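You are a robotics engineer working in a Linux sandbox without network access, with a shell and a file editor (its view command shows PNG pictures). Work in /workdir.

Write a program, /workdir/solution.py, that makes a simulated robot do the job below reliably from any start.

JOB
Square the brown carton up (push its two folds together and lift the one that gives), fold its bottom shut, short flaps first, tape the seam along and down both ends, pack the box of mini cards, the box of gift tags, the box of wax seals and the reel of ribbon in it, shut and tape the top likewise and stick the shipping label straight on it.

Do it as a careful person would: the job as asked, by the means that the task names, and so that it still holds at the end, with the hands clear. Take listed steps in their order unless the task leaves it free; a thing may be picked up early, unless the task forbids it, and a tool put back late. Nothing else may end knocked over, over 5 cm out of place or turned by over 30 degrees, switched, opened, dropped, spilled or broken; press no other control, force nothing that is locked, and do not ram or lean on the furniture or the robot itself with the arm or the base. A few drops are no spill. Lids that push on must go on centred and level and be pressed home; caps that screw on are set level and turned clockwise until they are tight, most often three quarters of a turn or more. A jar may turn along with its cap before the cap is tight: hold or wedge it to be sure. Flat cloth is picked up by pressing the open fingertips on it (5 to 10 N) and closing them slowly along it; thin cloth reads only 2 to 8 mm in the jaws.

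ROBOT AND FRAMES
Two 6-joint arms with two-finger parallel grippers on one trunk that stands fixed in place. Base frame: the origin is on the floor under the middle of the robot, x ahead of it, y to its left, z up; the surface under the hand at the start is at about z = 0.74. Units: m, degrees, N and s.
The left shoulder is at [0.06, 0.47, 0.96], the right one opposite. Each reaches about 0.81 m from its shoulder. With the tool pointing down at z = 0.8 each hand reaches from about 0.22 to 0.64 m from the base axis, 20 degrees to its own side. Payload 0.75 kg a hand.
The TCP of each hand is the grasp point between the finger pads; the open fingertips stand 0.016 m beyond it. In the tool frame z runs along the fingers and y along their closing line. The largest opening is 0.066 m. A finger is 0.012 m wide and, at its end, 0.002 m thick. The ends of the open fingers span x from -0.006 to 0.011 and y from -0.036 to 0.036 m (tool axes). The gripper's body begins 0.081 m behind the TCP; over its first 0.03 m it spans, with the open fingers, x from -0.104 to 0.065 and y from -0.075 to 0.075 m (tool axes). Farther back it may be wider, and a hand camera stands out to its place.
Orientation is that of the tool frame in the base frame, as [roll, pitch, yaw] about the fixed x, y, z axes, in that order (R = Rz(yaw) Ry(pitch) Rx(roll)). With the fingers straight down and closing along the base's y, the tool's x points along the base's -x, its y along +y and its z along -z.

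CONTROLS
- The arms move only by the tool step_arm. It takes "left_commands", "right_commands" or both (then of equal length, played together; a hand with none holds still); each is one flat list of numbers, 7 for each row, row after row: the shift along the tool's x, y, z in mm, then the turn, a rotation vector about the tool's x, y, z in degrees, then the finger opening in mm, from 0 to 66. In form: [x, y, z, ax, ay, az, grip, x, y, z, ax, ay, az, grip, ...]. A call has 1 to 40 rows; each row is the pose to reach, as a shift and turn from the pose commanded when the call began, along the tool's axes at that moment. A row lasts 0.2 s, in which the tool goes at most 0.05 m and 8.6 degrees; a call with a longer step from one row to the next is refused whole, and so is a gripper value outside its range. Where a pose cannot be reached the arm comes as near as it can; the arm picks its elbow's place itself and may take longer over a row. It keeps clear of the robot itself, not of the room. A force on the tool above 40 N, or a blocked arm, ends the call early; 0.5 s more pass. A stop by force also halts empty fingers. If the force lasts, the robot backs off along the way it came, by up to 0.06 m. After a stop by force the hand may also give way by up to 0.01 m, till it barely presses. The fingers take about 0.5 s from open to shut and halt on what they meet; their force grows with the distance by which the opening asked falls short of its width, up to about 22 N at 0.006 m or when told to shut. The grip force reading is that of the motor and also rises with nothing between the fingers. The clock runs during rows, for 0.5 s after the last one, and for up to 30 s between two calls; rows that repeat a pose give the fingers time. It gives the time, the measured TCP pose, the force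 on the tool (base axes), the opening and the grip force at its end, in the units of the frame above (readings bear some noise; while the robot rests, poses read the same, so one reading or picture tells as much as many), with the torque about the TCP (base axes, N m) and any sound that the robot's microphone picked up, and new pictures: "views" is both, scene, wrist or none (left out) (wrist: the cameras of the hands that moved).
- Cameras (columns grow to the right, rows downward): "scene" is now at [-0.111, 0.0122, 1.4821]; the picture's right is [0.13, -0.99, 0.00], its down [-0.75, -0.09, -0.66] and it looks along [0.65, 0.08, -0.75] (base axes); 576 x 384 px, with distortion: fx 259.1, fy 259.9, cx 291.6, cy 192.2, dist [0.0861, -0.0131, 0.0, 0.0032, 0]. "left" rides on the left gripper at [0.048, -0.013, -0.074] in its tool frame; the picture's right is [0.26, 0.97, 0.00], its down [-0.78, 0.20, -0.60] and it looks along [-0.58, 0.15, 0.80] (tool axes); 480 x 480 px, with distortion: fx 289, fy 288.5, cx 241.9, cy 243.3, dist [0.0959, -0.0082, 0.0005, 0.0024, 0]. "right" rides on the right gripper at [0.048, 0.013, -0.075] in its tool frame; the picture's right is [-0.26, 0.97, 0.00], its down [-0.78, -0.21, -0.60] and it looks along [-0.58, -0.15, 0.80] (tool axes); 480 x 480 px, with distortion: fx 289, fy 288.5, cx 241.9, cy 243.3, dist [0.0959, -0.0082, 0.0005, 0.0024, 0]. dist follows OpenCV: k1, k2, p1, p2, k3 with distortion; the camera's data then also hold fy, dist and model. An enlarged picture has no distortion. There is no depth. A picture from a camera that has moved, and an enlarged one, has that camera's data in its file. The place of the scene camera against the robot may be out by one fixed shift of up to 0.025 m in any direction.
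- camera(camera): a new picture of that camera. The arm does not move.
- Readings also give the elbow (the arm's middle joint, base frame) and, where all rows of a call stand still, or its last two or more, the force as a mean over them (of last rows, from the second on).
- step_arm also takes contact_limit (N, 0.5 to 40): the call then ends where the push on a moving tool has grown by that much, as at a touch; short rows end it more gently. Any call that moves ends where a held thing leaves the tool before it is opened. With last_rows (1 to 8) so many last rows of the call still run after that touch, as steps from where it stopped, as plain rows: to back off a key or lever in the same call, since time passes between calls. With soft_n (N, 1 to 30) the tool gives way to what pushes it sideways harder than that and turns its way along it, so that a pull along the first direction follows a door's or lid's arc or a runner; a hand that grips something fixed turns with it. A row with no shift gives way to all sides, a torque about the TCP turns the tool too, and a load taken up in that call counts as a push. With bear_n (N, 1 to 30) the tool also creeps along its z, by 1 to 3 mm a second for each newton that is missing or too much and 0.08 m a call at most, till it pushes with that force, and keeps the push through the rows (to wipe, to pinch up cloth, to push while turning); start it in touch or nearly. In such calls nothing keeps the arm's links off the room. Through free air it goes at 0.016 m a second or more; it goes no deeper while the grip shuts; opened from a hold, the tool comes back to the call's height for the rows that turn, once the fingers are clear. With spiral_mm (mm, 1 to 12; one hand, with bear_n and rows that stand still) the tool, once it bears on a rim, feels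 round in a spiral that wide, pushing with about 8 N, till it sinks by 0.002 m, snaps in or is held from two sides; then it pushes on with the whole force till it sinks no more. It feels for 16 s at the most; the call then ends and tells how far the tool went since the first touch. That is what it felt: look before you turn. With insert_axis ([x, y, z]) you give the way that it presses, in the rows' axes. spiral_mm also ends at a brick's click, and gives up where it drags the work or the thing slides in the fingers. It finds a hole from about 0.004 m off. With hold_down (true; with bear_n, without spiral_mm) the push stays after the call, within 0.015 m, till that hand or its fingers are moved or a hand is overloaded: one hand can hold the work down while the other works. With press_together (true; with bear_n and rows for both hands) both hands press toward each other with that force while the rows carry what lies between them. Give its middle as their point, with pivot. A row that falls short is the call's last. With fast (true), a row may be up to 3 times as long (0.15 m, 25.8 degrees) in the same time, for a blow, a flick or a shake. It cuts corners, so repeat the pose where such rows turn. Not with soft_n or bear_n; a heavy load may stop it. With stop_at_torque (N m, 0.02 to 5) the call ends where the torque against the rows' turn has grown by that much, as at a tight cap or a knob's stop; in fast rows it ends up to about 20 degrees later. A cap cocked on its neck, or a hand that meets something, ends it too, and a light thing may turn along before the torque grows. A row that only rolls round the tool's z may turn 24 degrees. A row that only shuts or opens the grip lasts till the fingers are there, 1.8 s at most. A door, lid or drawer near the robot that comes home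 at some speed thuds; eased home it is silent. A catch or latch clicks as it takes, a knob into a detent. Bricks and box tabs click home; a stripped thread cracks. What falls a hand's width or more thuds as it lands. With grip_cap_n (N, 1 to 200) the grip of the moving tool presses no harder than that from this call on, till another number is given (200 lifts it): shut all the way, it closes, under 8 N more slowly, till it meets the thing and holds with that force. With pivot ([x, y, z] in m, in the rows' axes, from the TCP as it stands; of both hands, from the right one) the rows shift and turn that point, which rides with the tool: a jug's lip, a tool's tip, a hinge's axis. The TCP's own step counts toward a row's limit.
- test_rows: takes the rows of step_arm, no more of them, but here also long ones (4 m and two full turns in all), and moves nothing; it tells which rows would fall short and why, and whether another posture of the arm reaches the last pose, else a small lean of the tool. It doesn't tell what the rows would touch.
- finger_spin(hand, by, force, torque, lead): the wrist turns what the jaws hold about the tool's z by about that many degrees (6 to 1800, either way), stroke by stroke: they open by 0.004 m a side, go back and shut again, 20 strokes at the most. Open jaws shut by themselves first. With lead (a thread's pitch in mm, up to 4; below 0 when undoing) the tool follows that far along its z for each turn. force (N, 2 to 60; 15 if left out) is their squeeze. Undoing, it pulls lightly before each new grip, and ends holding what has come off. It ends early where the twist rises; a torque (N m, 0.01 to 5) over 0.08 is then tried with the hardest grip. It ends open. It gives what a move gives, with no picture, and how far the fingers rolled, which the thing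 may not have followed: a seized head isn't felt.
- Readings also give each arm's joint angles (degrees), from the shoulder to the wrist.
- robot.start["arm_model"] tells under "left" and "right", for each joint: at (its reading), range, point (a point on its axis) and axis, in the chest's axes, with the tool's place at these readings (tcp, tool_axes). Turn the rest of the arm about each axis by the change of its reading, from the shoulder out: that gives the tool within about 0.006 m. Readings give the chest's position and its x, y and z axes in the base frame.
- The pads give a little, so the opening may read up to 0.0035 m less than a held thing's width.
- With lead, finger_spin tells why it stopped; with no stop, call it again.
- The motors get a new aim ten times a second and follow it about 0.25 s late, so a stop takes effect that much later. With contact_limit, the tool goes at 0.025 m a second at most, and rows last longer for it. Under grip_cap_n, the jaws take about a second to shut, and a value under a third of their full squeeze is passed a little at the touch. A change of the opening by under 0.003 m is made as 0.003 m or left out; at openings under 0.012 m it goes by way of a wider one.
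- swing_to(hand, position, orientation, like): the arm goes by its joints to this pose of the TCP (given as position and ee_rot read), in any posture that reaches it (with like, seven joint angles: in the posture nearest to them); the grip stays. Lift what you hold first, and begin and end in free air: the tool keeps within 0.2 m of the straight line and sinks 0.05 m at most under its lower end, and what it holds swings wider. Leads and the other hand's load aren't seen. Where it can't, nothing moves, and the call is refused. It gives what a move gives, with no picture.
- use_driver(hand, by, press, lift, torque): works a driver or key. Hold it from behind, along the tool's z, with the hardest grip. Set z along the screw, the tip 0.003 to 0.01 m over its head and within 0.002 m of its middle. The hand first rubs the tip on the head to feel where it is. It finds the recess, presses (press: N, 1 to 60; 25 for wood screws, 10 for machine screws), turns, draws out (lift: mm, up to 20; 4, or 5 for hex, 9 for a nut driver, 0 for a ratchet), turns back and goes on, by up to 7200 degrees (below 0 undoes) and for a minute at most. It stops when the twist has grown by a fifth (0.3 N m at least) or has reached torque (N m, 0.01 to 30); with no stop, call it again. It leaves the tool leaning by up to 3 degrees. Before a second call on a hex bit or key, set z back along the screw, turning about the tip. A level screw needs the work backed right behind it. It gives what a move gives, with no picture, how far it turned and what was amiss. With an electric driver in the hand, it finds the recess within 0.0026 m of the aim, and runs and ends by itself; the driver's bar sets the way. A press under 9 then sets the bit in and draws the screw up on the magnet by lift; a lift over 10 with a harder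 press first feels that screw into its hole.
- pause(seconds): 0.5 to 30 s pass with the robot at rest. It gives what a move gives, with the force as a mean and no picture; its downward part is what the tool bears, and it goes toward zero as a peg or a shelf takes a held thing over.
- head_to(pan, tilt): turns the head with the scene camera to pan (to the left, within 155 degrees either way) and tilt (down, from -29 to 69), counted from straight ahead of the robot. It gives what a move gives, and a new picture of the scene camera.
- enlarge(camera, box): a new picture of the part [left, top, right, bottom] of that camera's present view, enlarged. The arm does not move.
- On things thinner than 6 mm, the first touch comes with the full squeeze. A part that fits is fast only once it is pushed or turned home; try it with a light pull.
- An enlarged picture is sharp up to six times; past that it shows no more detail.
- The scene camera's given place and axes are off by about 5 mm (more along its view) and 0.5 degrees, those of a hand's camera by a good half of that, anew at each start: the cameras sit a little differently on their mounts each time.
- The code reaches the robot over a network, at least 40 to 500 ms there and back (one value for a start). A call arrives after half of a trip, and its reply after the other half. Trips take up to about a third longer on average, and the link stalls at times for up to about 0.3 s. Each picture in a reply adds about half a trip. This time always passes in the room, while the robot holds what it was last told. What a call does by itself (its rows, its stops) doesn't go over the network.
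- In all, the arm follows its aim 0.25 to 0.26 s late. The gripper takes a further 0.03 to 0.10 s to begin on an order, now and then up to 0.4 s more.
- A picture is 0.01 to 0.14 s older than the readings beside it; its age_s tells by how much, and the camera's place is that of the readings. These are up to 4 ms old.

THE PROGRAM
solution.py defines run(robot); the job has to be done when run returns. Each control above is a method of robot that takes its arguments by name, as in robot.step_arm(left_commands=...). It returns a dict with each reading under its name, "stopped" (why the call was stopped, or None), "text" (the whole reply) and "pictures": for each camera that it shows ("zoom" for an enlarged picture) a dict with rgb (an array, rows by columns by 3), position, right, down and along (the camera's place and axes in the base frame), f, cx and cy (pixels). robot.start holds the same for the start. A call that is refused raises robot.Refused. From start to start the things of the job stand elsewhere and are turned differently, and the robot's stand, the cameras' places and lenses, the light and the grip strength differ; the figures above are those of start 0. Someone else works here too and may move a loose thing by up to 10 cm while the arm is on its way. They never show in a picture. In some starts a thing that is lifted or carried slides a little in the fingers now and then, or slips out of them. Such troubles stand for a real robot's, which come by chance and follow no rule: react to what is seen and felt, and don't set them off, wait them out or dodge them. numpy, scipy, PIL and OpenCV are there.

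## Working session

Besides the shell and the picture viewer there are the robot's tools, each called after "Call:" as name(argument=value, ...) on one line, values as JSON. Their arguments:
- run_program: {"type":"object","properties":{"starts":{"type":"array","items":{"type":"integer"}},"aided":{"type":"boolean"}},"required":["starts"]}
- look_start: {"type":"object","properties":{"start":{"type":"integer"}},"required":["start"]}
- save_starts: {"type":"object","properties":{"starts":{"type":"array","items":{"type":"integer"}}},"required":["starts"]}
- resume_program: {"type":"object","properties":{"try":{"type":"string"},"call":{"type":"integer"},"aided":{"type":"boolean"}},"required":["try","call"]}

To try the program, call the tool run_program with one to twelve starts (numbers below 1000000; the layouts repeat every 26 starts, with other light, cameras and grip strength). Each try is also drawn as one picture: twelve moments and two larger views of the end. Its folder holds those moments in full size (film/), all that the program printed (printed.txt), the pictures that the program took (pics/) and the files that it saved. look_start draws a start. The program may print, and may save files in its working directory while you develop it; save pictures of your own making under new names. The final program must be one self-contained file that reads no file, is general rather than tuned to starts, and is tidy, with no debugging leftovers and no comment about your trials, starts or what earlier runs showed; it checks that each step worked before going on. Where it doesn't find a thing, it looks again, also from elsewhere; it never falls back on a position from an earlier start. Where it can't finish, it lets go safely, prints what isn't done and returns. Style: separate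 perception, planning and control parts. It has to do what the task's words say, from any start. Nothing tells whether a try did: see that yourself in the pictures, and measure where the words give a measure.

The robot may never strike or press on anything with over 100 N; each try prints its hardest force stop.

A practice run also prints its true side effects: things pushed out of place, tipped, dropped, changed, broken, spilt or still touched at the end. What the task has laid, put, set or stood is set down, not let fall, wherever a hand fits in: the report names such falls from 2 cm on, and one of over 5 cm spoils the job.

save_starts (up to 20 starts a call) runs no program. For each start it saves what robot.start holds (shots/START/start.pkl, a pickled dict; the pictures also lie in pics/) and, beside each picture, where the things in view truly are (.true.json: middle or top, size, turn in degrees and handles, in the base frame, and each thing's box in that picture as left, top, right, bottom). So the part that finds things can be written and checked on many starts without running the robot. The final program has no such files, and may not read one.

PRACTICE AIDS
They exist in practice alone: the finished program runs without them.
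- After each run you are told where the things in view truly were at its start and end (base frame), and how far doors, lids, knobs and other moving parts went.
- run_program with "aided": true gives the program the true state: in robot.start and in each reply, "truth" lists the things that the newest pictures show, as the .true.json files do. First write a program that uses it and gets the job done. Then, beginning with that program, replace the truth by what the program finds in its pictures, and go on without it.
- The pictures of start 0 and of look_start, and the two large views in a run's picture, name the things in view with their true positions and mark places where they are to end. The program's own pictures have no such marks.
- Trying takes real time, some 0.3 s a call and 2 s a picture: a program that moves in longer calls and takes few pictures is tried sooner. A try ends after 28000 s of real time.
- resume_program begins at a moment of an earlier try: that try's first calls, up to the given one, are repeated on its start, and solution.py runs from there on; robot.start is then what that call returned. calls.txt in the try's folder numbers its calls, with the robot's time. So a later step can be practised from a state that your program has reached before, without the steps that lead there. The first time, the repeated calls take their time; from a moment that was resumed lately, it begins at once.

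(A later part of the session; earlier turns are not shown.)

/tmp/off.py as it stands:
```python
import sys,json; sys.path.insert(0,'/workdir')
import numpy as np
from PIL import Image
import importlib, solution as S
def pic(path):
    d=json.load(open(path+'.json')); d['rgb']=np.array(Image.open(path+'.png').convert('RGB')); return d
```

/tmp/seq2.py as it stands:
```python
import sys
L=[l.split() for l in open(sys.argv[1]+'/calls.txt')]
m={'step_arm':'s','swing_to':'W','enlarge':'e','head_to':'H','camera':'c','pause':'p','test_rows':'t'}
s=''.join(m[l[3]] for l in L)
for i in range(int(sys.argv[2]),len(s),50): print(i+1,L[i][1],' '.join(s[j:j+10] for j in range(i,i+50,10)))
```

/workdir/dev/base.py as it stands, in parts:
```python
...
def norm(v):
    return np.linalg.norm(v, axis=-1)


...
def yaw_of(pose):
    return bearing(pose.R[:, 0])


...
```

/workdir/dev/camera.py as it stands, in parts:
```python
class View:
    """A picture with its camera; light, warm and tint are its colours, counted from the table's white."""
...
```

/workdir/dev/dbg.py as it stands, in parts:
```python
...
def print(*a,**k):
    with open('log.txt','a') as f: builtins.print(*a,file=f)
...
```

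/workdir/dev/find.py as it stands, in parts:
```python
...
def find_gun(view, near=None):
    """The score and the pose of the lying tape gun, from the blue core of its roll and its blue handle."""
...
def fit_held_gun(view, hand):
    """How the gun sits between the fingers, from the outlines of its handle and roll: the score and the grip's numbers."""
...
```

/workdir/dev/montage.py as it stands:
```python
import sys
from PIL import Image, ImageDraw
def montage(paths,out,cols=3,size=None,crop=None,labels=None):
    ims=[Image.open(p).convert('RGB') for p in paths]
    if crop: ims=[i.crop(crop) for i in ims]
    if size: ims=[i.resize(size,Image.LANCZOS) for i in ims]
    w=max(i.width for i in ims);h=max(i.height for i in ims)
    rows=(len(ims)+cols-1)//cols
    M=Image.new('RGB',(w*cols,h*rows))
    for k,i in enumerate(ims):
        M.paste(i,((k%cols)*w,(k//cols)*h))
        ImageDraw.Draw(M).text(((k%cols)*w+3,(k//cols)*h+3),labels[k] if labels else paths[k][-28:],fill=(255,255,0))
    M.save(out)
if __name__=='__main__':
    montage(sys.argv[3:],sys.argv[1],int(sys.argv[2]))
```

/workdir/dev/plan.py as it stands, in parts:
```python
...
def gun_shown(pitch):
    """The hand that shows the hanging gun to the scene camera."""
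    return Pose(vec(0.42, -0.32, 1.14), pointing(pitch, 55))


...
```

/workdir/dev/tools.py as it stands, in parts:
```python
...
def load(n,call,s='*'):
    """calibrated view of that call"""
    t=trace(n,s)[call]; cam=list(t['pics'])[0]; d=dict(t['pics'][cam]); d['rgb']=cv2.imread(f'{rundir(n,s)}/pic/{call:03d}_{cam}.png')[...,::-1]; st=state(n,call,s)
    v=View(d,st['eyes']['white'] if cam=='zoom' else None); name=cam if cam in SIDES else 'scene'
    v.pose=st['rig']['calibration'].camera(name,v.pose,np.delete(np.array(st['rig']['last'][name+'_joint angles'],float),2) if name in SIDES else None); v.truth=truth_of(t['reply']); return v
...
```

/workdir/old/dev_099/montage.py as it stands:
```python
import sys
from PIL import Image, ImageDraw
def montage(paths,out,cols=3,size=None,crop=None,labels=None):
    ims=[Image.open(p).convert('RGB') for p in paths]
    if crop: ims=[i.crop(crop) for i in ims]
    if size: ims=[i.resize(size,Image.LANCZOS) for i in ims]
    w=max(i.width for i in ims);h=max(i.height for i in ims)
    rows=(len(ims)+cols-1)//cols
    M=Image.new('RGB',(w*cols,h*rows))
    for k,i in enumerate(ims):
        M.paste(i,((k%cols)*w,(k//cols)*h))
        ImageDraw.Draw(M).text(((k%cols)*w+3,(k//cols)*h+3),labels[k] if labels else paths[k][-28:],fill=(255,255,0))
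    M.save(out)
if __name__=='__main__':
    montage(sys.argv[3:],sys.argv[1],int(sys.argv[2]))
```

View /workdir/runs/104_start116/film.png

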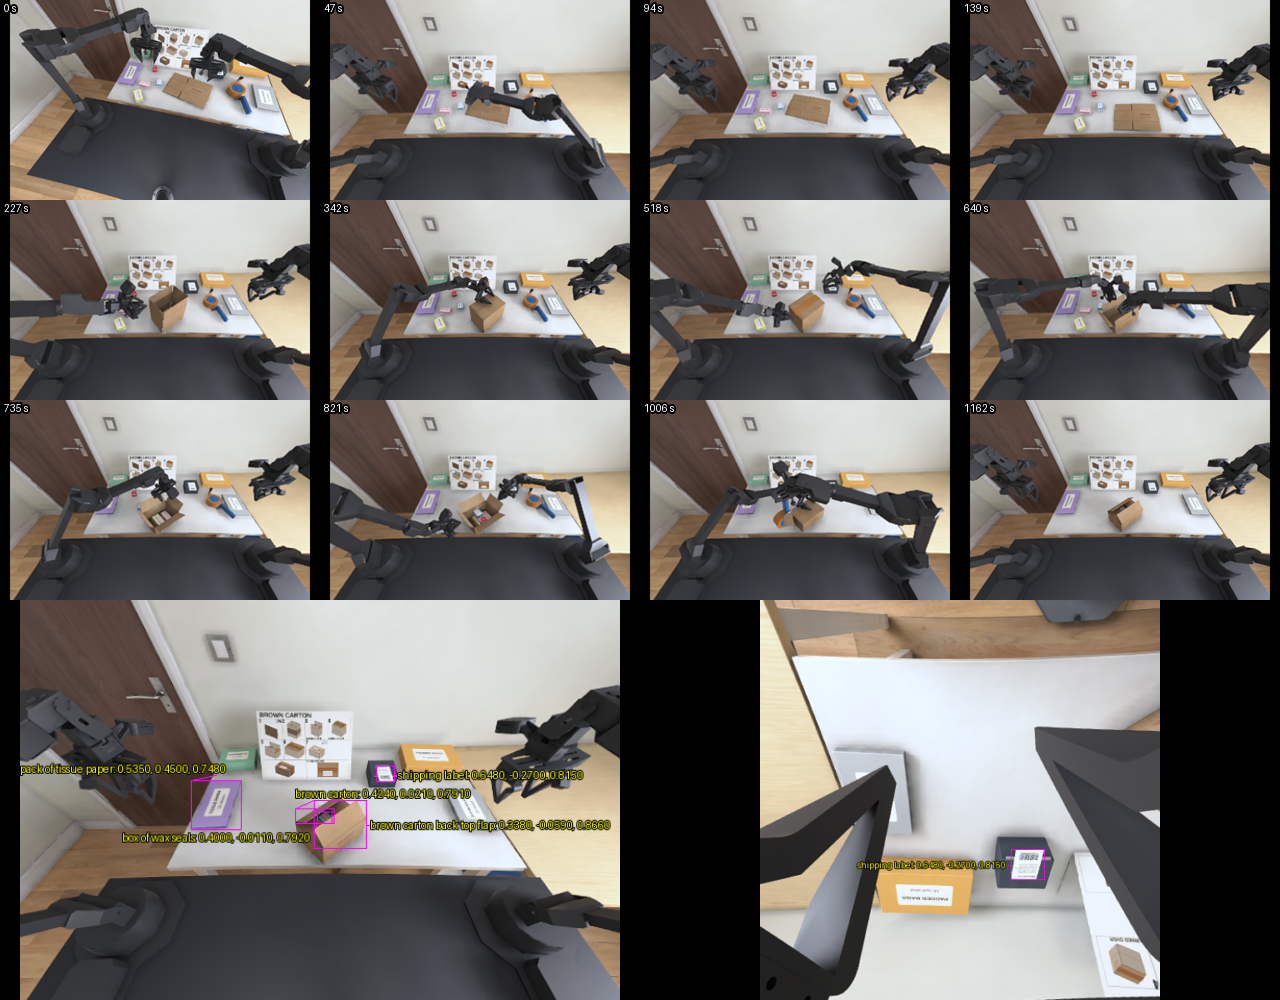

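View /workdir/runs/104_start119/film.png

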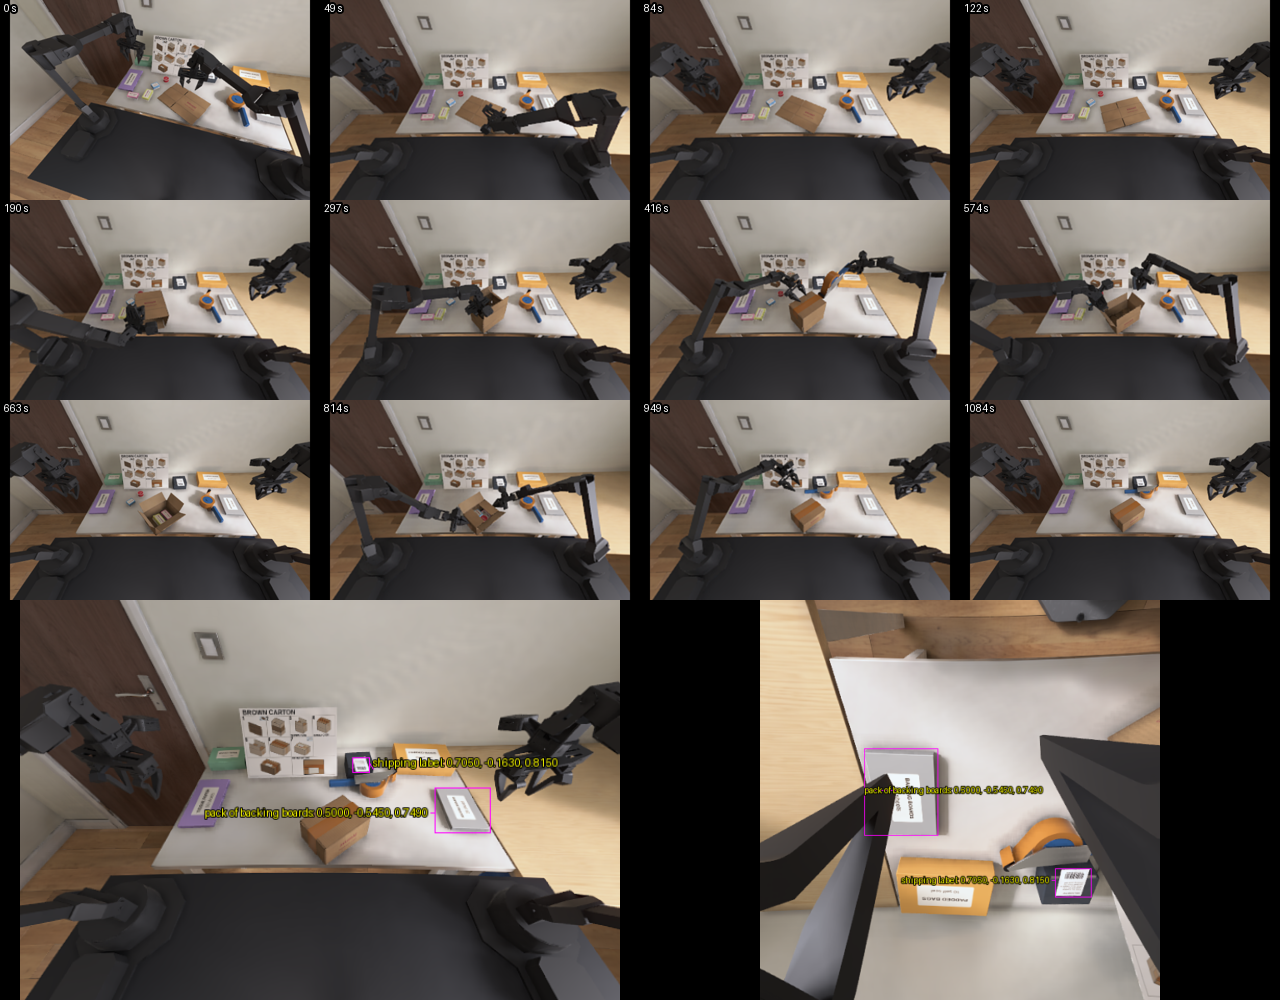

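```bash
cd /workdir && python3 /tmp/seq2.py runs/104_start116 60 | head -4; sed -n 520,552p runs/104_start116/calls.txt | awk '{printf "%s:%s:%s ", $1,$2,substr($4,1,2)}'; echo; echo; sed -n 498,541p runs/104_start119/calls.txt | awk '{printf "%s:%s:%s ", $1,$2,substr($4,1,2)}'; echo; cat > /tmp/grips.py <<'E'
exec(open('/tmp/off.py').read())
import glob,os
def grip_pics(d):
    out=[]
    for f in sorted(glob.glob(d+'/pics/*_zoom.json')):
        j=json.load(open(f))
        a=np.array(j['along'])
        out.append((f,j))
    return out
E
python3 dev/montage.py /tmp/m.png 3 runs/104_start116/pics/{576,578}_zoom.png runs/104_start116/film/10_1006s.png runs/104_start119/pics/{554,556,582}_zoom.png;  ls runs/104_start116/pics | grep png | awk -F_ '$1>225 && $1<300' | tr '\n' ' '; sed -n '/^def grip_on_gun/,/^def near_leg/p' dev/find.py | head -70
```

```text
61 98.7 HeHeHeWWss sssWWHeHeW Wessssssss sessssesss sessssesep
111 193.2 sWWeWsssss sssssssWee WWssssssWW eWssssssss spssWeWsss
161 284.7 sssssspssW eeWWssssse sssssssWeH eWssssesss sWsWeWWsss
211 374.1 ssesssssWe HeWsssesss sesesessss ssssssssss ssssssssss
520:957.9:st 521:958.8:st 522:959.7:st 523:959.9:en 524:962.1:st 525:963.4:st 526:967.6:st 527:970.1:st 528:970.3:en 529:972.2:st 530:972.4:en 531:976.7:st 532:977.7:st 533:978.6:st 534:980.7:st 535:982.9:st 536:984.4:st 537:986.9:st 538:989.0:st 539:991.1:st 540:994.1:st 541:996.2:st 542:998.5:st 543:1001.6:st 544:1003.8:st 545:1006.3:st 546:1008.9:st 547:1010.5:sw 548:1013.7:st 549:1015.9:sw 550:1016.1:en 551:1019.8:sw 552:1023.1:sw 

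498:856.0:sw 499:857.1:st 500:857.9:st 501:858.7:st 502:858.8:en 503:860.8:st 504:862.0:st 505:866.0:st 506:868.8:st 507:868.8:en 508:870.3:st 509:870.4:en 510:872.5:st 511:872.6:en 512:876.7:st 513:877.7:st 514:878.5:st 515:879.3:st 516:881.2:st 517:883.2:st 518:884.8:st 519:888.4:st 520:890.6:st 521:892.7:st 522:895.3:st 523:896.9:st 524:899.9:st 525:902.3:st 526:904.9:st 527:906.9:st 528:915.5:st 529:916.3:st 530:917.1:st 531:919.1:st 532:921.3:st 533:927.3:st 534:931.1:st 535:935.5:st 536:935.5:en 537:938.7:st 538:940.7:sw 539:943.7:st 540:945.9:sw 541:946.0:en 
228_zoom.png 237_zoom.png 245_zoom.png 253_zoom.png 254_scene.png 255_zoom.png 260_zoom.png 265_zoom.png 267_zoom.png 269_zoom.png 297_zoom.png def grip_on_gun(angle, along=-0.085, up=-0.005):
    """The hand on the gun's handle, in the gun's frame; the angle counts from the handle toward the roll's axis."""
    return Pose(vec(along, HANDLE[1], up), tool_axes(vec(cos(angle), 0, sin(angle)), y=Y))


def fit_held_gun(view, hand):
    """How the gun sits between the fingers, from the outlines of its handle and roll: the score and the grip's numbers."""
    turns = np.arange(0, 360, 10)
    roll = np.array([ROLL + 0.055 * heading(a) + z * Z for a in turns for z in (-0.024, 0.024)])
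    handle = HANDLE + np.array(list(itertools.product((-1, 1), repeat=3))) * (0.064, 0.0105, 0.015)
    blue, orange = hue_like(view.colours, 178, 0.3), hue_like(view.colours, 0, 0.75)
    hidden = ramp(view.light, -1.0, -1.4) * (1 - blue) * (1 - orange)
    parts = [(handle, np.cumsum(2 * blue - 1 + hidden, 1)), (roll, np.cumsum(2 * orange - 1 + blue + hidden, 1))]

    def score(grip):
        gun, total = hand @ grip_on_gun(*grip).inv(), 0.0
        for points, sums in parts:
            hull = cv2.convexHull(np.float32(view.project(gun @ points)))[:, 0].astype(float)
            step = np.roll(hull, -1, 0) - hull
            line = (hull[:, None] + np.linspace(0.01, 0.99, 50)[:, None] * step[:, None]) - (0.5, 0)
            total += map_coordinates(sums, (line[..., 1], line[..., 0]), order=1, mode='nearest').mean(1) @ step[:, 1]
        return total / view.scale(gun.p) ** 2 / 0.013

    start, unit_step = vec(max(range(0, 100, 4), key=lambda angle: score((angle,))), -0.085, -0.005), vec(3, 0.006, 0.006)
    fit = minimize(lambda x: -score(start + x * unit_step), np.zeros(3), method='Nelder-Mead',
                   options=dict(initial_simplex=np.vstack([np.zeros(3), np.eye(3)]), xatol=0.02, fatol=1e-4))
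    return -fit.fun, start + fit.x * unit_step


def flat_carton(x, y, yaw):
    """The flat carton with its middle there and its back wall toward yaw."""
    way = heading(yaw)
    return Carton(Pose(vec(x, y, TABLE + 0.0052), np.column_stack([way, -Z, np.cross(Z, way)])), 2.0)


def find_flat(view):
    """Middle and direction of the flat carton, to half a turn, or None."""
    grid, colours = ground_map(view, TABLE + 0.008, 0.006)
    score, pose = best_match(grid, card_like(colours) - table_like(colours), oblong(LONG + SHORT, DEEP + 2 * FLAP), 0.03,
                             np.arange(-90, 90, 5.0))
    return vec(*pose.p[:2], yaw_of(pose)) if score > 1.0 else None


def fit_flat(view, place):
    """Refines the flat carton's place, and tells its two ends apart by the slots between the upper flaps."""
    def build(x):
        return flat_carton(*x).faces()

    def slots(x):
        across = np.concatenate([np.linspace(0.06, 0.11, 12), -np.linspace(0.06, 0.11, 12)])
        points = np.stack(np.meshgrid((SHORT - LONG) / 2 + np.linspace(-0.014, 0.014, 29), across, [0]), -1)[:, :, 0]
        light = view.sample(view.light, view.project(level(x[0], x[1], TABLE + 0.009, x[2]) @ points))
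        return np.nanmedian(np.nanmedian(light, 1) - np.nanmin(light, 1))

    fits = [fit_faces([view], build, place + vec(0, 0, turn), (0.02, 0.02, 6)) for turn in (0, 180)]
    x, share = max(fits, key=lambda fit: slots(fit[0]))
    return vec(x[0], x[1], wrap(x[2])), share


def sight_flat(view, place):
    """Pairs points on the flat carton's edges, in its own frame, with the edges in a picture from an uncertain place."""
    carton = flat_carton(*place)

    def build(x):
        move = Pose(view.pose.p) @ nudge(x) @ Pose(-view.pose.p)
        return Carton(move @ carton.pose, carton.corner).faces()

    fits = [fit_faces([view], build, np.zeros(6), (0.02, 0.02, 0.02, 5, 5, 5), reaches)
            for reaches in ((0.04, 0.025, 0.015, 0.008, 0.004, 0.003), (0.02, 0.012, 0.007, 0.004, 0.003))]
    x, share = max(fits, key=lambda fit: fit[1])
```

View /tmp/m.png

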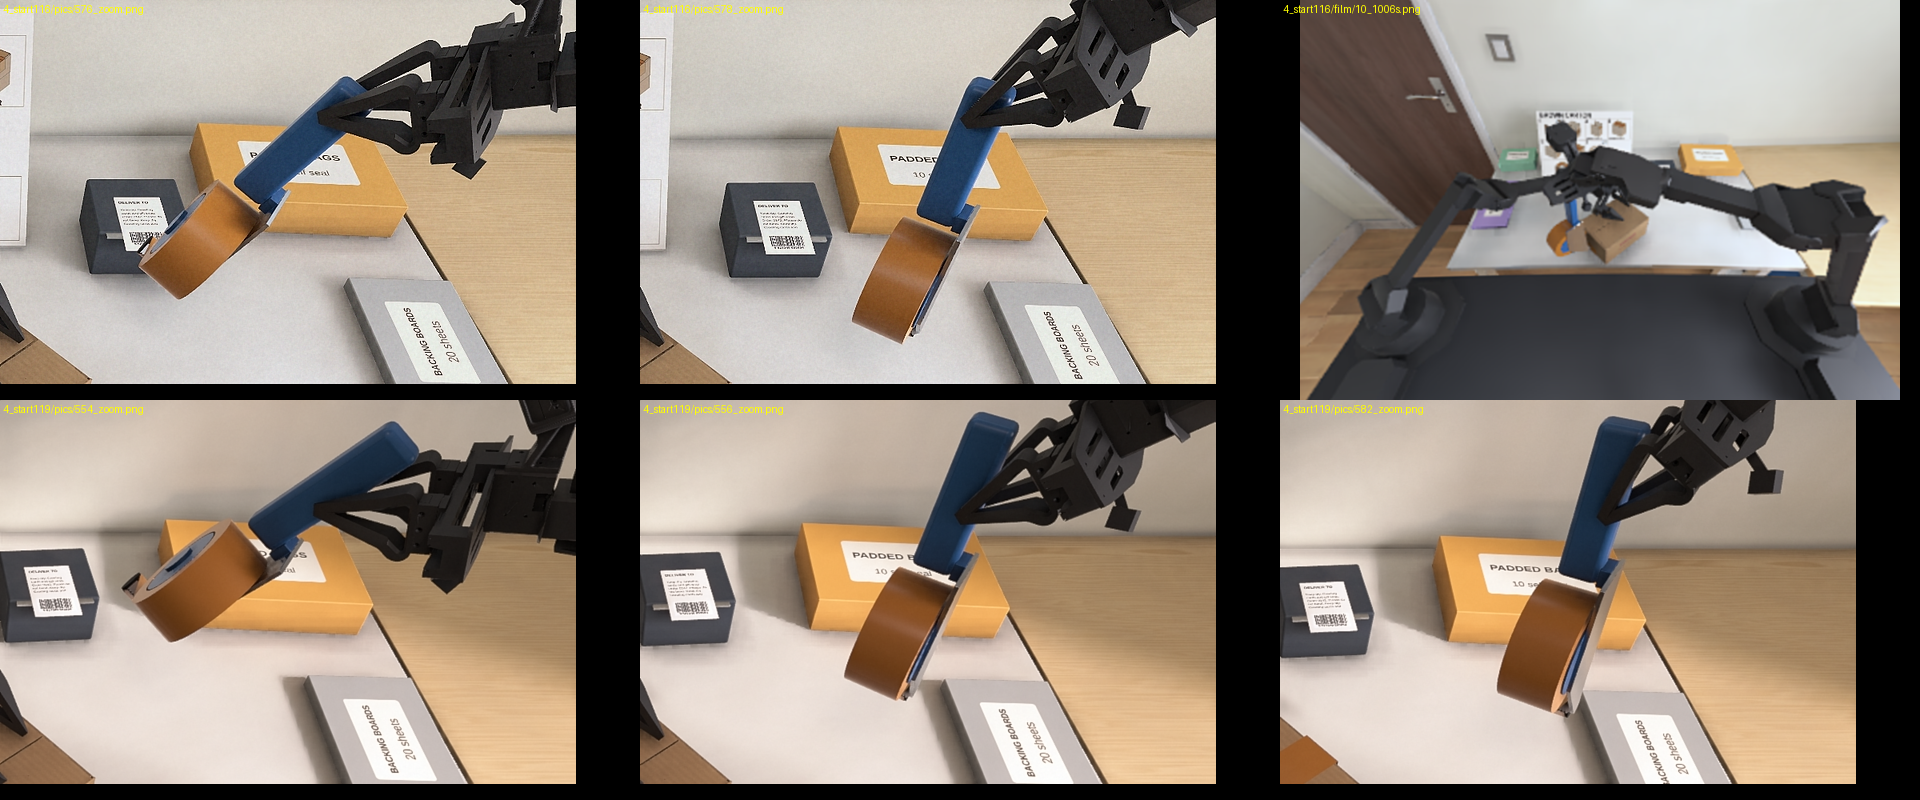

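```bash
cd /workdir && cat > /tmp/g2.py <<'E'
import glob,sys
from PIL import Image, ImageDraw
# find see_grip pictures: zooms whose content has the gun high up; use call pattern
import json,numpy as np
def grip_zooms(d):
    out=[]
    for f in sorted(glob.glob(d+'/pics/*_zoom.json')):
        j=json.load(open(f)); a=np.array(j['along']); p=np.array(j['position'])
        c=a+np.array(j['right'])*(288-j['cx'])/j['f']+np.array(j['down'])*(192-j['cy'])/j['f']; c/=np.linalg.norm(c)
        if c[2]>-0.66 and c[1]<-0.35: out.append(f[:-4]+'png')
    return out
if __name__=='__main__':
    for d in sorted(glob.glob('/workdir/runs/10[24]_start*')): print(d[14:],[int(f.split('/')[-1][:3]) for f in grip_zooms(d)])
E
python3 /tmp/g2.py; cat runs/104_start116/pics/578_zoom.json; sed -n 60,138p dev/motion.py | grep -v "#D$"
```

```text
102_start104 [332, 334, 336, 362]
102_start105 [347, 349, 351, 378]
102_start106 [355, 357, 359, 386, 644, 646, 648, 674]
102_start107 [298, 300, 302, 328, 600, 605, 607, 609, 636]
102_start108 [271, 273, 276, 305, 604, 606, 608, 633]
102_start109 [282, 284, 286, 313, 578, 580, 582, 609]
102_start110 [358, 360, 362, 390, 644, 646, 648, 675]
102_start111 [293, 295, 298, 325, 587, 589, 591, 615]
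102_start112 [268, 270, 273, 300, 566, 568, 570, 596]
102_start113 [276, 278, 280, 307, 571, 573, 575, 601]
102_start114 [273, 275, 277, 305, 569, 571, 573, 601]
102_start115 [296, 298, 300, 328, 598, 600, 602, 628]
104_start116 [265, 267, 269, 297, 576, 578, 616, 644, 671]
104_start117 [263, 265, 268, 295, 553, 555, 557, 583]
104_start118 [74, 132, 272, 278, 283, 285, 288, 315, 586, 592, 597, 599, 601, 627, 650]
104_start119 [255, 257, 260, 285, 552, 554, 556, 582]
104_start120 [288, 290, 293, 321, 608, 610, 612, 638, 693, 695, 697, 722]
104_start121 [277, 279, 282, 310, 580, 582, 584, 611]
104_start122 [265, 267, 270, 296, 574, 576, 578, 605]
104_start123 [227, 230, 232, 234, 236, 264]
104_start124 [257, 259, 262, 290, 554, 556, 558, 584]
104_start125 [279, 281, 283, 309, 576, 578, 580, 606]
104_start126 [252, 254, 257, 283, 542, 544, 546, 573]
104_start127 [305, 307, 309, 338, 594, 596, 598, 624]
{"position": [-0.1093, -0.0002, 1.4835], "right": [-0.0016, -1.0, 0.0], "down": [-0.7433, 0.0012, -0.6689], "along": [0.6689, -0.0011, -0.7433], "f": 788.3, "cx": -68.4, "cy": 322.4, "age_s": 0.014}            raise Refusal('the robot refused a move (%s)' % refusal)
        if 'left_position' in reply:
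            self.last = reply
        self.heard += ' '.join(line for line in reply['text'].split('\n') if 'heard' in line)
        return reply

    def swing(self, side, pose, *then):
        """A move by the joints, through free air, into a posture that also suits the poses to follow; if need be, by way of a high stop."""
        joints = np.clip(posture(side, (pose,) + then)[1], LIMITS[:, 0] + 8, LIMITS[:, 1] - 8)
        try:
            self.swing_joints(side, joints)
        except Refusal:
            between = (self.arm[side].joints + joints) / 2
            self.swing_joints(side, solve(side, raised(side, chain(side, between)[2], 1.15), between))
            self.swing_joints(side, joints)

    def swing_joints(self, side, joints):
        arm = Arm(side, chain(side, joints)[2], None, joints)
        arm.drag = np.sign(arm.joints - self.arm[side].joints)[1:3]
        arm.sent = arm.aim(arm.goal, self.calibration.zero[side])
        reply = self.call('swing_to', hand=side, position=arm.sent.p.tolist(), like=np.insert(arm.joints, 2, 0.0).tolist(),
                          orientation=Rotation.from_matrix(arm.sent.R).as_euler('xyz', degrees=True).tolist())
        self.arm[side] = arm
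        self.check(reply, [side])

    def check(self, reply, sides):
        if reply['stopped'] or 'out of reach' in reply['text']:
            for s in sides:
                trim = self.arm[s].trim
                self.restart(s)
                self.arm[s].trim = trim
            why = reply['stopped'] or 'out of reach'
            raise (Slipped if 'left the tool' in why else Stopped)('an arm was stopped: ' + why.split(';')[0])

    def play(self, tracks, **options):
        """Sends rows: tracks maps a side to a list of (pose, opening), one for each row."""
        rows, sent = [], {s: self.arm[s].sent for s in tracks}
        for s in tracks:
            self.arm[s].joints[3] = self.joints(s)[3]
        for step in zip(*tracks.values()):
            aims = {s: self.arm[s].aim(pose, self.calibration.zero[s]) for s, (pose, _) in zip(tracks, step)}
            parts = 1 + int(max(max(norm(aims[s].p - sent[s].p) / 0.047, norm(rotvec(aims[s].R @ sent[s].R.T)) / 8.2) for s in aims))
            rows += [{s: (sent[s].toward(aims[s], k / parts), *row) for s, row in zip(tracks, step)} for k in range(1, parts + 1)]
            sent = aims
        for i in range(0, len(rows), 40):
            args = {}
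            for s in tracks:
                back, numbers = self.arm[s].sent.inv(), []
                for pose, _, grip in (row[s] for row in rows[i:i + 40]):
                    numbers += [*(1000 * (back @ pose).p), *rotvec((back @ pose).R), np.clip(grip, 0, 66)]
                args[s + '_commands'] = [round(float(v), 3) for v in numbers]
            reply = self.call('step_arm', **args, **options)
            for s, row in rows[i:i + 40][-1].items():
                self.arm[s].sent, self.arm[s].goal, self.grip[s] = row
            self.check(reply, tracks)

    def go(self, ways, speed=0.18, spin=38.0, grip=None, rest=0, **options):
        """Moves hands through way points, which are reached together: ways maps a side to a pose or a list of poses."""
        ways = {s: w if isinstance(w, list) else [w] for s, w in ways.items()}
        legs = max(len(w) for w in ways.values())
        ways = {s: [self.goal(s)] + w + [w[-1]] * (legs - len(w)) for s, w in ways.items()}
        stops = []
        for i in range(legs):
            rows = np.ceil(max(max(norm(w[i + 1].p - w[i].p) / speed, norm(rotvec(w[i].R.T @ w[i + 1].R)) / spin, 1e-3) / 0.2
                               for w in ways.values()))
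            stops += [(i, k / rows) for k in np.arange(1, rows + 1)]
        stops += stops[-1:] * rest
        self.play({s: [(w[i].toward(w[i + 1], t), self.grip[s] if grip is None else grip) for i, t in stops]
                   for s, w in ways.items()}, **options)

    def settle(self, *sides, within=0.002):
        """In free air: takes what the hands still lack of their goals into the trim, and makes it up."""
        for _ in range(3):
            off = [s for s in sides if norm(self.tip(s) - self.goal(s) @ TIP) > within]
            for s in off:
                arm, now = self.arm[s], self.pose(s)
                arm.trim = Pose(arm.trim.p + 0.85 * (arm.goal.p - now.p), arm.goal.R @ now.R.T @ arm.trim.R)
            if off:
                self.go({s: self.goal(s) for s in off})
```

```bash
cd /workdir && cat > /tmp/g3.py <<'E'
exec(open('/tmp/g2.py').read().split("if __name__")[0])
items=[]
for d in sorted(glob.glob('/workdir/runs/10[24]_start*')):
    z=grip_zooms(d); n=[int(f.split('/')[-1][:3]) for f in z]
    for i in range(1,len(z)):
        if n[i]-n[i-1]<=3 and (i+1==len(z) or n[i+1]-n[i]>15): items.append((d[-3:],n[i],z[i]))
print(len(items))
C=12; W=Image.new('RGB',(C*160,((len(items)+C-1)//C)*210))
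for k,(s,n,f) in enumerate(items):
    im=Image.open(f).convert('RGB').crop((250,0,450,262)).resize((160,210)); W.paste(im,((k%C)*160,(k//C)*210))
    ImageDraw.Draw(W).text(((k%C)*160+2,(k//C)*210+2),f'{s}:{n}',fill=(255,0,0))
W.save('/tmp/m.png')
E
python3 /tmp/g3.py
```

```text
46
```

View /tmp/m.png

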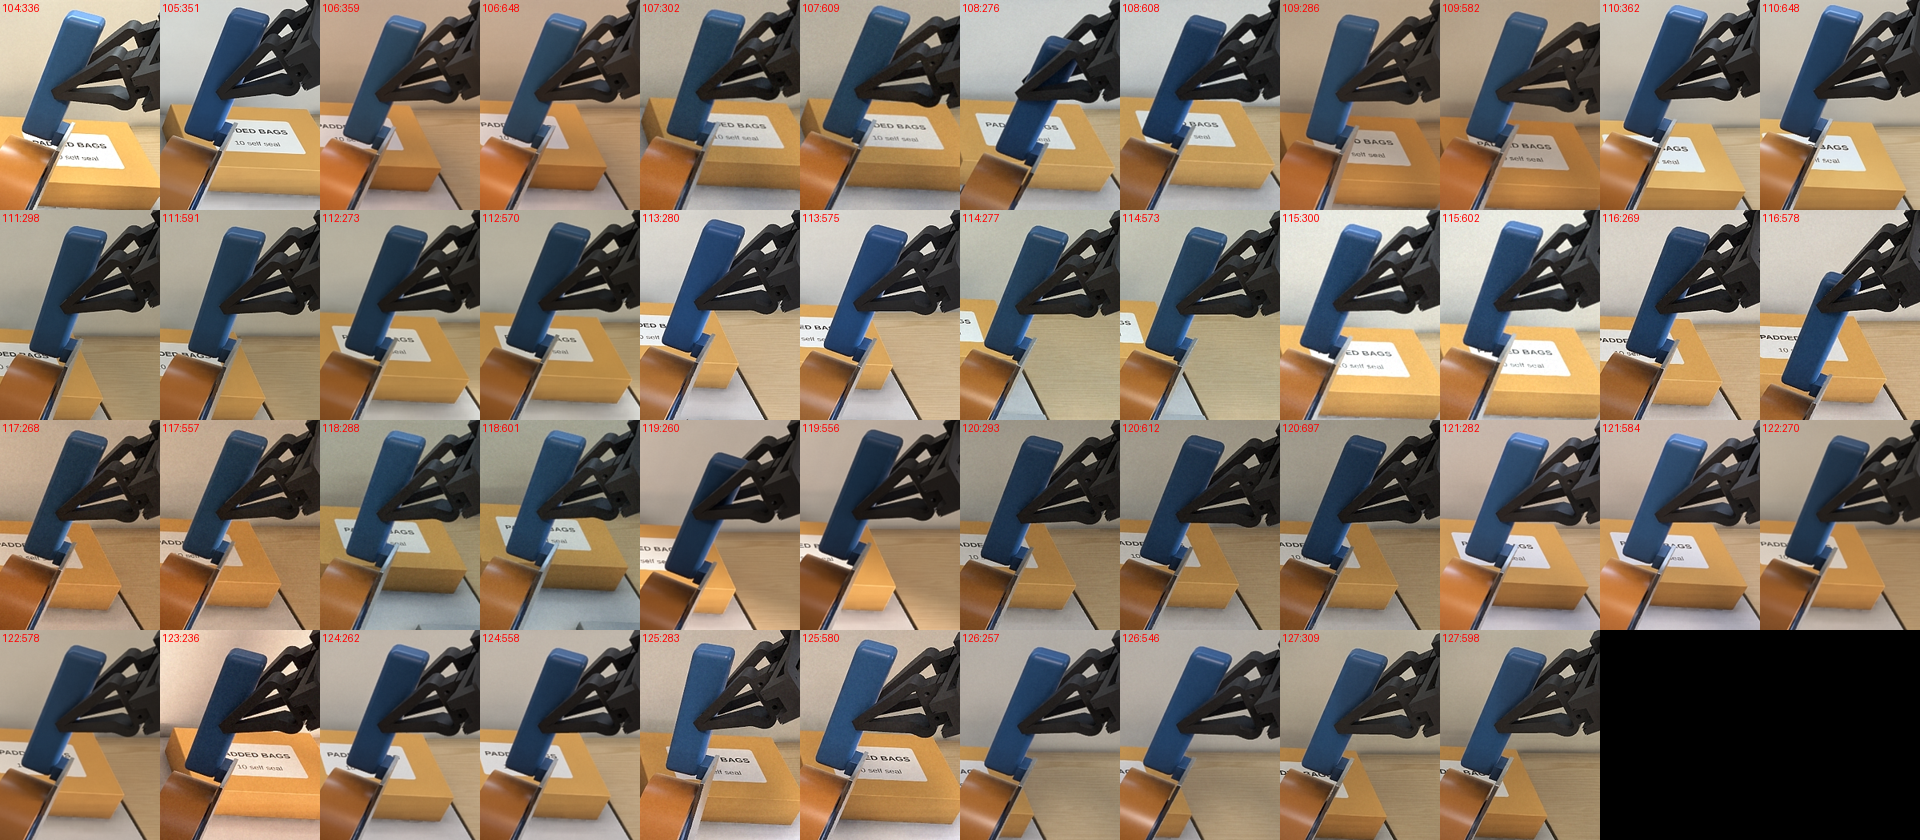

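```bash
cd /workdir && cat > /tmp/g4.py <<'E'
exec(open('/tmp/off.py').read())
exec(open('/tmp/g2.py').read().split("if __name__")[0])
def white_for(d,n):
    f=[f for f in sorted(glob.glob(d+'/pics/*_scene.png')) if int(f.split('/')[-1][:3])<n][-1]
    return S.View(pic(f[:-4])).white
def fit(d,n,pitch):
    v=S.View(pic(f'{d}/pics/{n:03d}_zoom'),white_for(d,n)); return S.fit_held_gun(v,S.gun_shown(pitch))
if __name__=='__main__':
  for d in sorted(glob.glob('/workdir/runs/104_start*')+['/workdir/runs/102_start108']):
    z=grip_zooms(d); n=[int(f.split('/')[-1][:3]) for f in z]; out=[]
    for i in range(1,len(z)):
        if n[i]-n[i-1]<=3 and (i+1==len(z) or n[i+1]-n[i]>15):
            s,g=fit(d,n[i],47); s,g=fit(d,n[i],90-g[0]); out.append(f'{n[i]}: {s:.2f} {g[0]:.0f} {1000*g[1]:.0f} {1000*g[2]:.0f}')
            if i+1<len(z) and n[i+1]-n[i]<33:
                s,g=fit(d,n[i+1],62); out.append(f'put {s:.2f} {g[0]:.0f} {1000*g[1]:.0f} {1000*g[2]:.0f} |')
    print(d[-3:],' '.join(out))
E
python3 /tmp/g4.py; python3 - <<'E'
exec(open('/tmp/off.py').read())
d='/workdir/runs/104_start119/pics/'
for sc,z in (('541_scene','542_zoom'),):
    s=S.View(pic(d+sc)); v=S.View(pic(d+z),s.white); _,p=S.find_gun(s); r=S.find_gun(v,p.p); print(r[0],r[1].p,S.yaw_of(r[1]))
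E
ls runs/104_start119/film
```

```text
108 276: 0.43 42 -114 16 put 0.52 6 -109 23 | 608: 0.57 43 -102 -3 put 0.52 23 -100 -4 |
116 269: 0.51 45 -88 -8 put 0.46 24 -91 -9 | 578: 0.45 42 -133 -0
117 268: 0.58 44 -89 -6 put 0.58 35 -91 -5 | 557: 0.58 42 -91 -6 put 0.58 34 -86 -6 |
118 288: 0.62 46 -89 -25 put 0.61 32 -83 -22 | 601: 0.62 45 -91 -25 put 0.60 32 -84 -24 |
119 260: 0.44 41 -105 -4 put 0.42 19 -103 -2 | 556: 0.52 41 -92 -16 put 0.50 31 -84 -16 |
120 293: 0.55 45 -83 -5 put 0.55 28 -82 -4 | 612: 0.56 43 -85 -7 put 0.49 25 -110 2 | 697: 0.55 42 -83 -6 put 0.57 32 -80 -4 |
121 282: 0.64 45 -92 3 put 0.62 34 -91 4 | 584: 0.65 44 -93 3 put 0.61 33 -84 4 |
122 270: 0.58 42 -92 -14 put 0.55 32 -87 -13 | 578: 0.60 41 -95 -15 put 0.56 32 -87 -16 |
123 236: 0.54 45 -99 -9 put 0.56 36 -92 -7 |
124 262: 0.55 43 -99 -21 put 0.54 34 -97 -18 | 558: 0.55 43 -102 -19 put 0.55 34 -96 -19 |
125 283: 0.55 54 -85 -25 put 0.55 38 -81 -22 | 580: 0.53 42 -86 -29 put 0.56 35 -87 -28 |
126 257: 0.54 41 -95 -1 put 0.57 34 -89 1 | 546: 0.54 39 -94 1 put 0.53 32 -87 2 |
127 309: 0.49 40 -99 -2 put 0.45 26 -94 1 | 598: 0.51 41 -100 -3 put 0.46 26 -93 -2 |
0.920041 [ 0.48201834 -0.37786397  0.769     ] 9.278717259355242
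00_0s.png
01_49s.png
02_84s.png
03_122s.png
04_190s.png
05_297s.png
06_416s.png
07_574s.png
08_663s.png
09_814s.png
10_949s.png
11_1084s.png
```

```bash
cd /workdir && sed -n '/^def block(/,/^def grasps/p' dev/plan.py; sed -n '/^class Errand/,/^def working_room/p' dev/plan.py; grep -h "grip\b\|held gun\|psi" runs/099_start*/log.txt | head -5; grep -n "#D" dev/world.py | cut -c1-200
```

```text
def block(pose, length, width, height):
    """An obstacle that stands on the table under a pose."""
    return level(*pose.p[:2], TABLE, yaw_of(pose)), vec(length / 2, width / 2, height)


DECK = block(Pose(np.zeros(3)), 0.4, 2, 0.095)


def good_block(name, top):
    return block(top, *GOODS[name][0] * ((0.9, 0.9, 1) if name == REEL else 1))


def tool_blocks(gun, label):
    """The tape gun and the label's feeder."""
    return [block(gun @ Pose(HANDLE), 0.134, 0.024, 0.046), block(gun @ Pose(0.067 * X), 0.174, 0.125, 0.058),
            block(label @ Pose(0.021 * X), 0.142, 0.12, 0.076)]


def open_carton_blocks(rim):
    return [block(rim, LONG + 0.09, SHORT, 0.165), block(rim, LONG, SHORT + 0.13, 0.15)]


def outline(pose, half):
    """Points round the foot of a block."""
    t, one = np.linspace(-1, 1, 13), np.ones(13)
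    return pose @ (np.column_stack([np.r_[t, t, one, -one], np.r_[one, -one, t, t], np.zeros(52)]) * half)


def gaps(points, blocks):
    """The distance from each point to the nearest block."""
    return np.min([norm(np.maximum(np.abs(pose.inv() @ points) - half, 0)) for pose, half in blocks], 0)


def clearance(pose, blocks):
    """How far an open hand is from the blocks, taking its fingers, rail and cameras as balls."""
    balls = np.array([(0.0025 - 0.007 * t, s * (0.034 + 0.012 * t), 0.013 - 0.09 * t, 0.003 + 0.015 * t)
                      for t in np.linspace(0, 1, 8) for s in (1, -1)] + [(0.004, y, -0.095, 0.022) for y in np.linspace(-0.058, 0.058, 5)]
                     + [(-0.087, 0, -0.115, 0.026), (0.052, 0, -0.08, 0.018)])
    return (gaps(pose @ balls[:, :3], blocks) - balls[:, 3]).min()


def comfort(side, *poses):
    """Slack, in which a straight wrist counts as a limit too."""
    return min(slack(side, *poses), min(solve(side, pose)[4] for pose in poses) - 3)


def backed(pose, distance):
    return pose @ Pose(-distance * Z)


def raised(side, pose, height=0.97):
    """The pose high above this one, drawn toward the shoulder as far as reach asks."""
    pose = pose.shifted((height - pose.p[2]) * Z)
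    reach = reach_of(side, pose)
    return pose.shifted(min(np.sqrt(0.58 ** 2 - reach[2] ** 2) - norm(reach[:2]), 0) * heading(bearing(reach)))


def grasp(turn, lean, cant=0):
    """The hand on a good, in the frame of the middle of the good's top."""
    return level(0, 0, -0.018, turn) @ tip_at(0.01 * sin(lean) * X, pointing(90 - lean, 0) @ rot(X, cant))


def grasps(name, top, blocks, leans):
class Errand:
    """Plans how a good gets out of a room and to a place from which it can be packed."""

    def __init__(self, name, top, blocks, room, bare):
        self.name, self.top, self.blocks, self.room, self.bare = name, top, blocks, room, bare
        self.holds = list(grasps(name, top, blocks, range(2, 45, 6)))

    def foot(self, top):
        return outline(*good_block(self.name, top))

    def outside(self, top):
        return gaps(self.foot(top), self.room).min() > 0.018

    def packable(self, top):
        return self.outside(top) and packing_grasp(self.name, top, [b for b in self.blocks if b[1][2] > 0.02]) is not None

    def graspable(self, top):
        return not self.holds and next(grasps(self.name, top, self.blocks, range(2, 27, 6)), None) is not None

    def carry(self, wanted):
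        """A hand, its hold and its pose for setting the good down on a wanted place; or None."""
        if not self.holds:
            return None
        spots = []
        for x, y, turn in itertools.product(np.arange(0.25, 0.61, 0.015), np.arange(-0.3, 0.5, 0.015), range(-90, 90, 30)):
            spot = level(x, y, self.top.p[2], turn)
            if self.bare(self.foot(spot)).min() > 0.008 and self.outside(spot):
                near = gaps(self.foot(spot), self.blocks).min()
                spots += [(0.5 * ramp(near, 0.035, 0.012) + norm(spot.p[:2] - (0.28, 0.42)), spot)] * int(near > 0.012)
        for _, spot in sorted(spots, key=lambda spot: spot[0])[:400]:
            ends = [(side, hold, spot.turned(Z, turn) @ grasp(*hold)) for side, hold in self.holds[:24] for turn in (0, 180)]
            end = next(((side, hold, pose) for side, hold, pose in ends
                        if norm(reach_of(side, pose)) < 0.58 and abs(solve(side, pose)[5]) < 110
                        and clearance(pose, self.blocks) > 0.005 and at_ease(side, pose)), None)
            if end and wanted(spot):
                return end
        return None

    def drag(self, wanted):
        """A hand and its way for dragging the good by its top to a wanted place; or None."""
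        for length, azimuth, side in itertools.product((0.04, 0.07, 0.1, 0.14, 0.19), range(0, 360, 15), SIDES):
            tops = [self.top.shifted(d * heading(azimuth)) for d in np.linspace(0, length, 6)]
            way = pressing(side, [top.p for top in tops]) if cos(azimuth - toward(side, self.top.p)) < 0.3 else None
            if way and min(gaps(self.foot(top), self.blocks).min() for top in tops[1:]) > 0.005 and tops[-1].p[0] < 0.63 \
                    and self.bare(tops[-1].p[None]) + (length < 0.1) > 0.02 and min(clearance(pose, self.blocks) for pose in way) > -0.01 \
                    and wanted(tops[-1]) and wanted(tops[-2]):
                return side, way
        return None

    def plan(self):
        """The kind of the next move and its particulars, or None."""
        ways = [('carry', self.packable), ('drag', self.packable), ('drag', self.graspable)]
        if not self.outside(self.top):
            ways += [('carry', self.outside), ('drag', self.outside)]
        return next(((kind, move) for kind, wanted in ways for move in [getattr(self, kind)(wanted)] if move), None)


def front_of(place):
    """The frame of the flat carton's front wall."""
    return level(place[0], place[1], TABLE, place[2]) @ Pose(-SHORT / 2 * X)


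def flat_block(place):
    return block(front_of(place) @ Pose(SHORT / 2 * X), LONG + SHORT + 0.005, DEEP + 2 * FLAP + 0.005, 0.012)


def working_room(way):
#225 grip 0.69 [31.5628 -0.0937 -0.0073]
#227 grip 0.71 [41.0342 -0.0929 -0.0092]
#229 grip 0.55 [40.1478 -0.0936 -0.0095]
#252 grip 0.51 [27.5072 -0.0983 -0.0076]
#505 grip 0.7 [30.9656 -0.0914 -0.0076]
32:            note(self, 'lying' if len(x) == 4 else 'standing', x, share, [round(float(f[1]), 2) for f in fits] * (1 < len(fits) < 5))  #D
79:        print(name, round(float(score), 2), f3(pose.p[:2]), round(yaw_of(pose), 1))  #D
94:        print(f'#{self.rig.n} grip', round(score, 2), grip)  #D
101:        print(f'#{self.rig.n} leg', mm(near), mm(far))  #D
118:        print(f'#{self.rig.n} goods', [(round(float(score), 2), f3(top.p[:2]), round(yaw_of(top))) for score, top in found.values()])  #D
```

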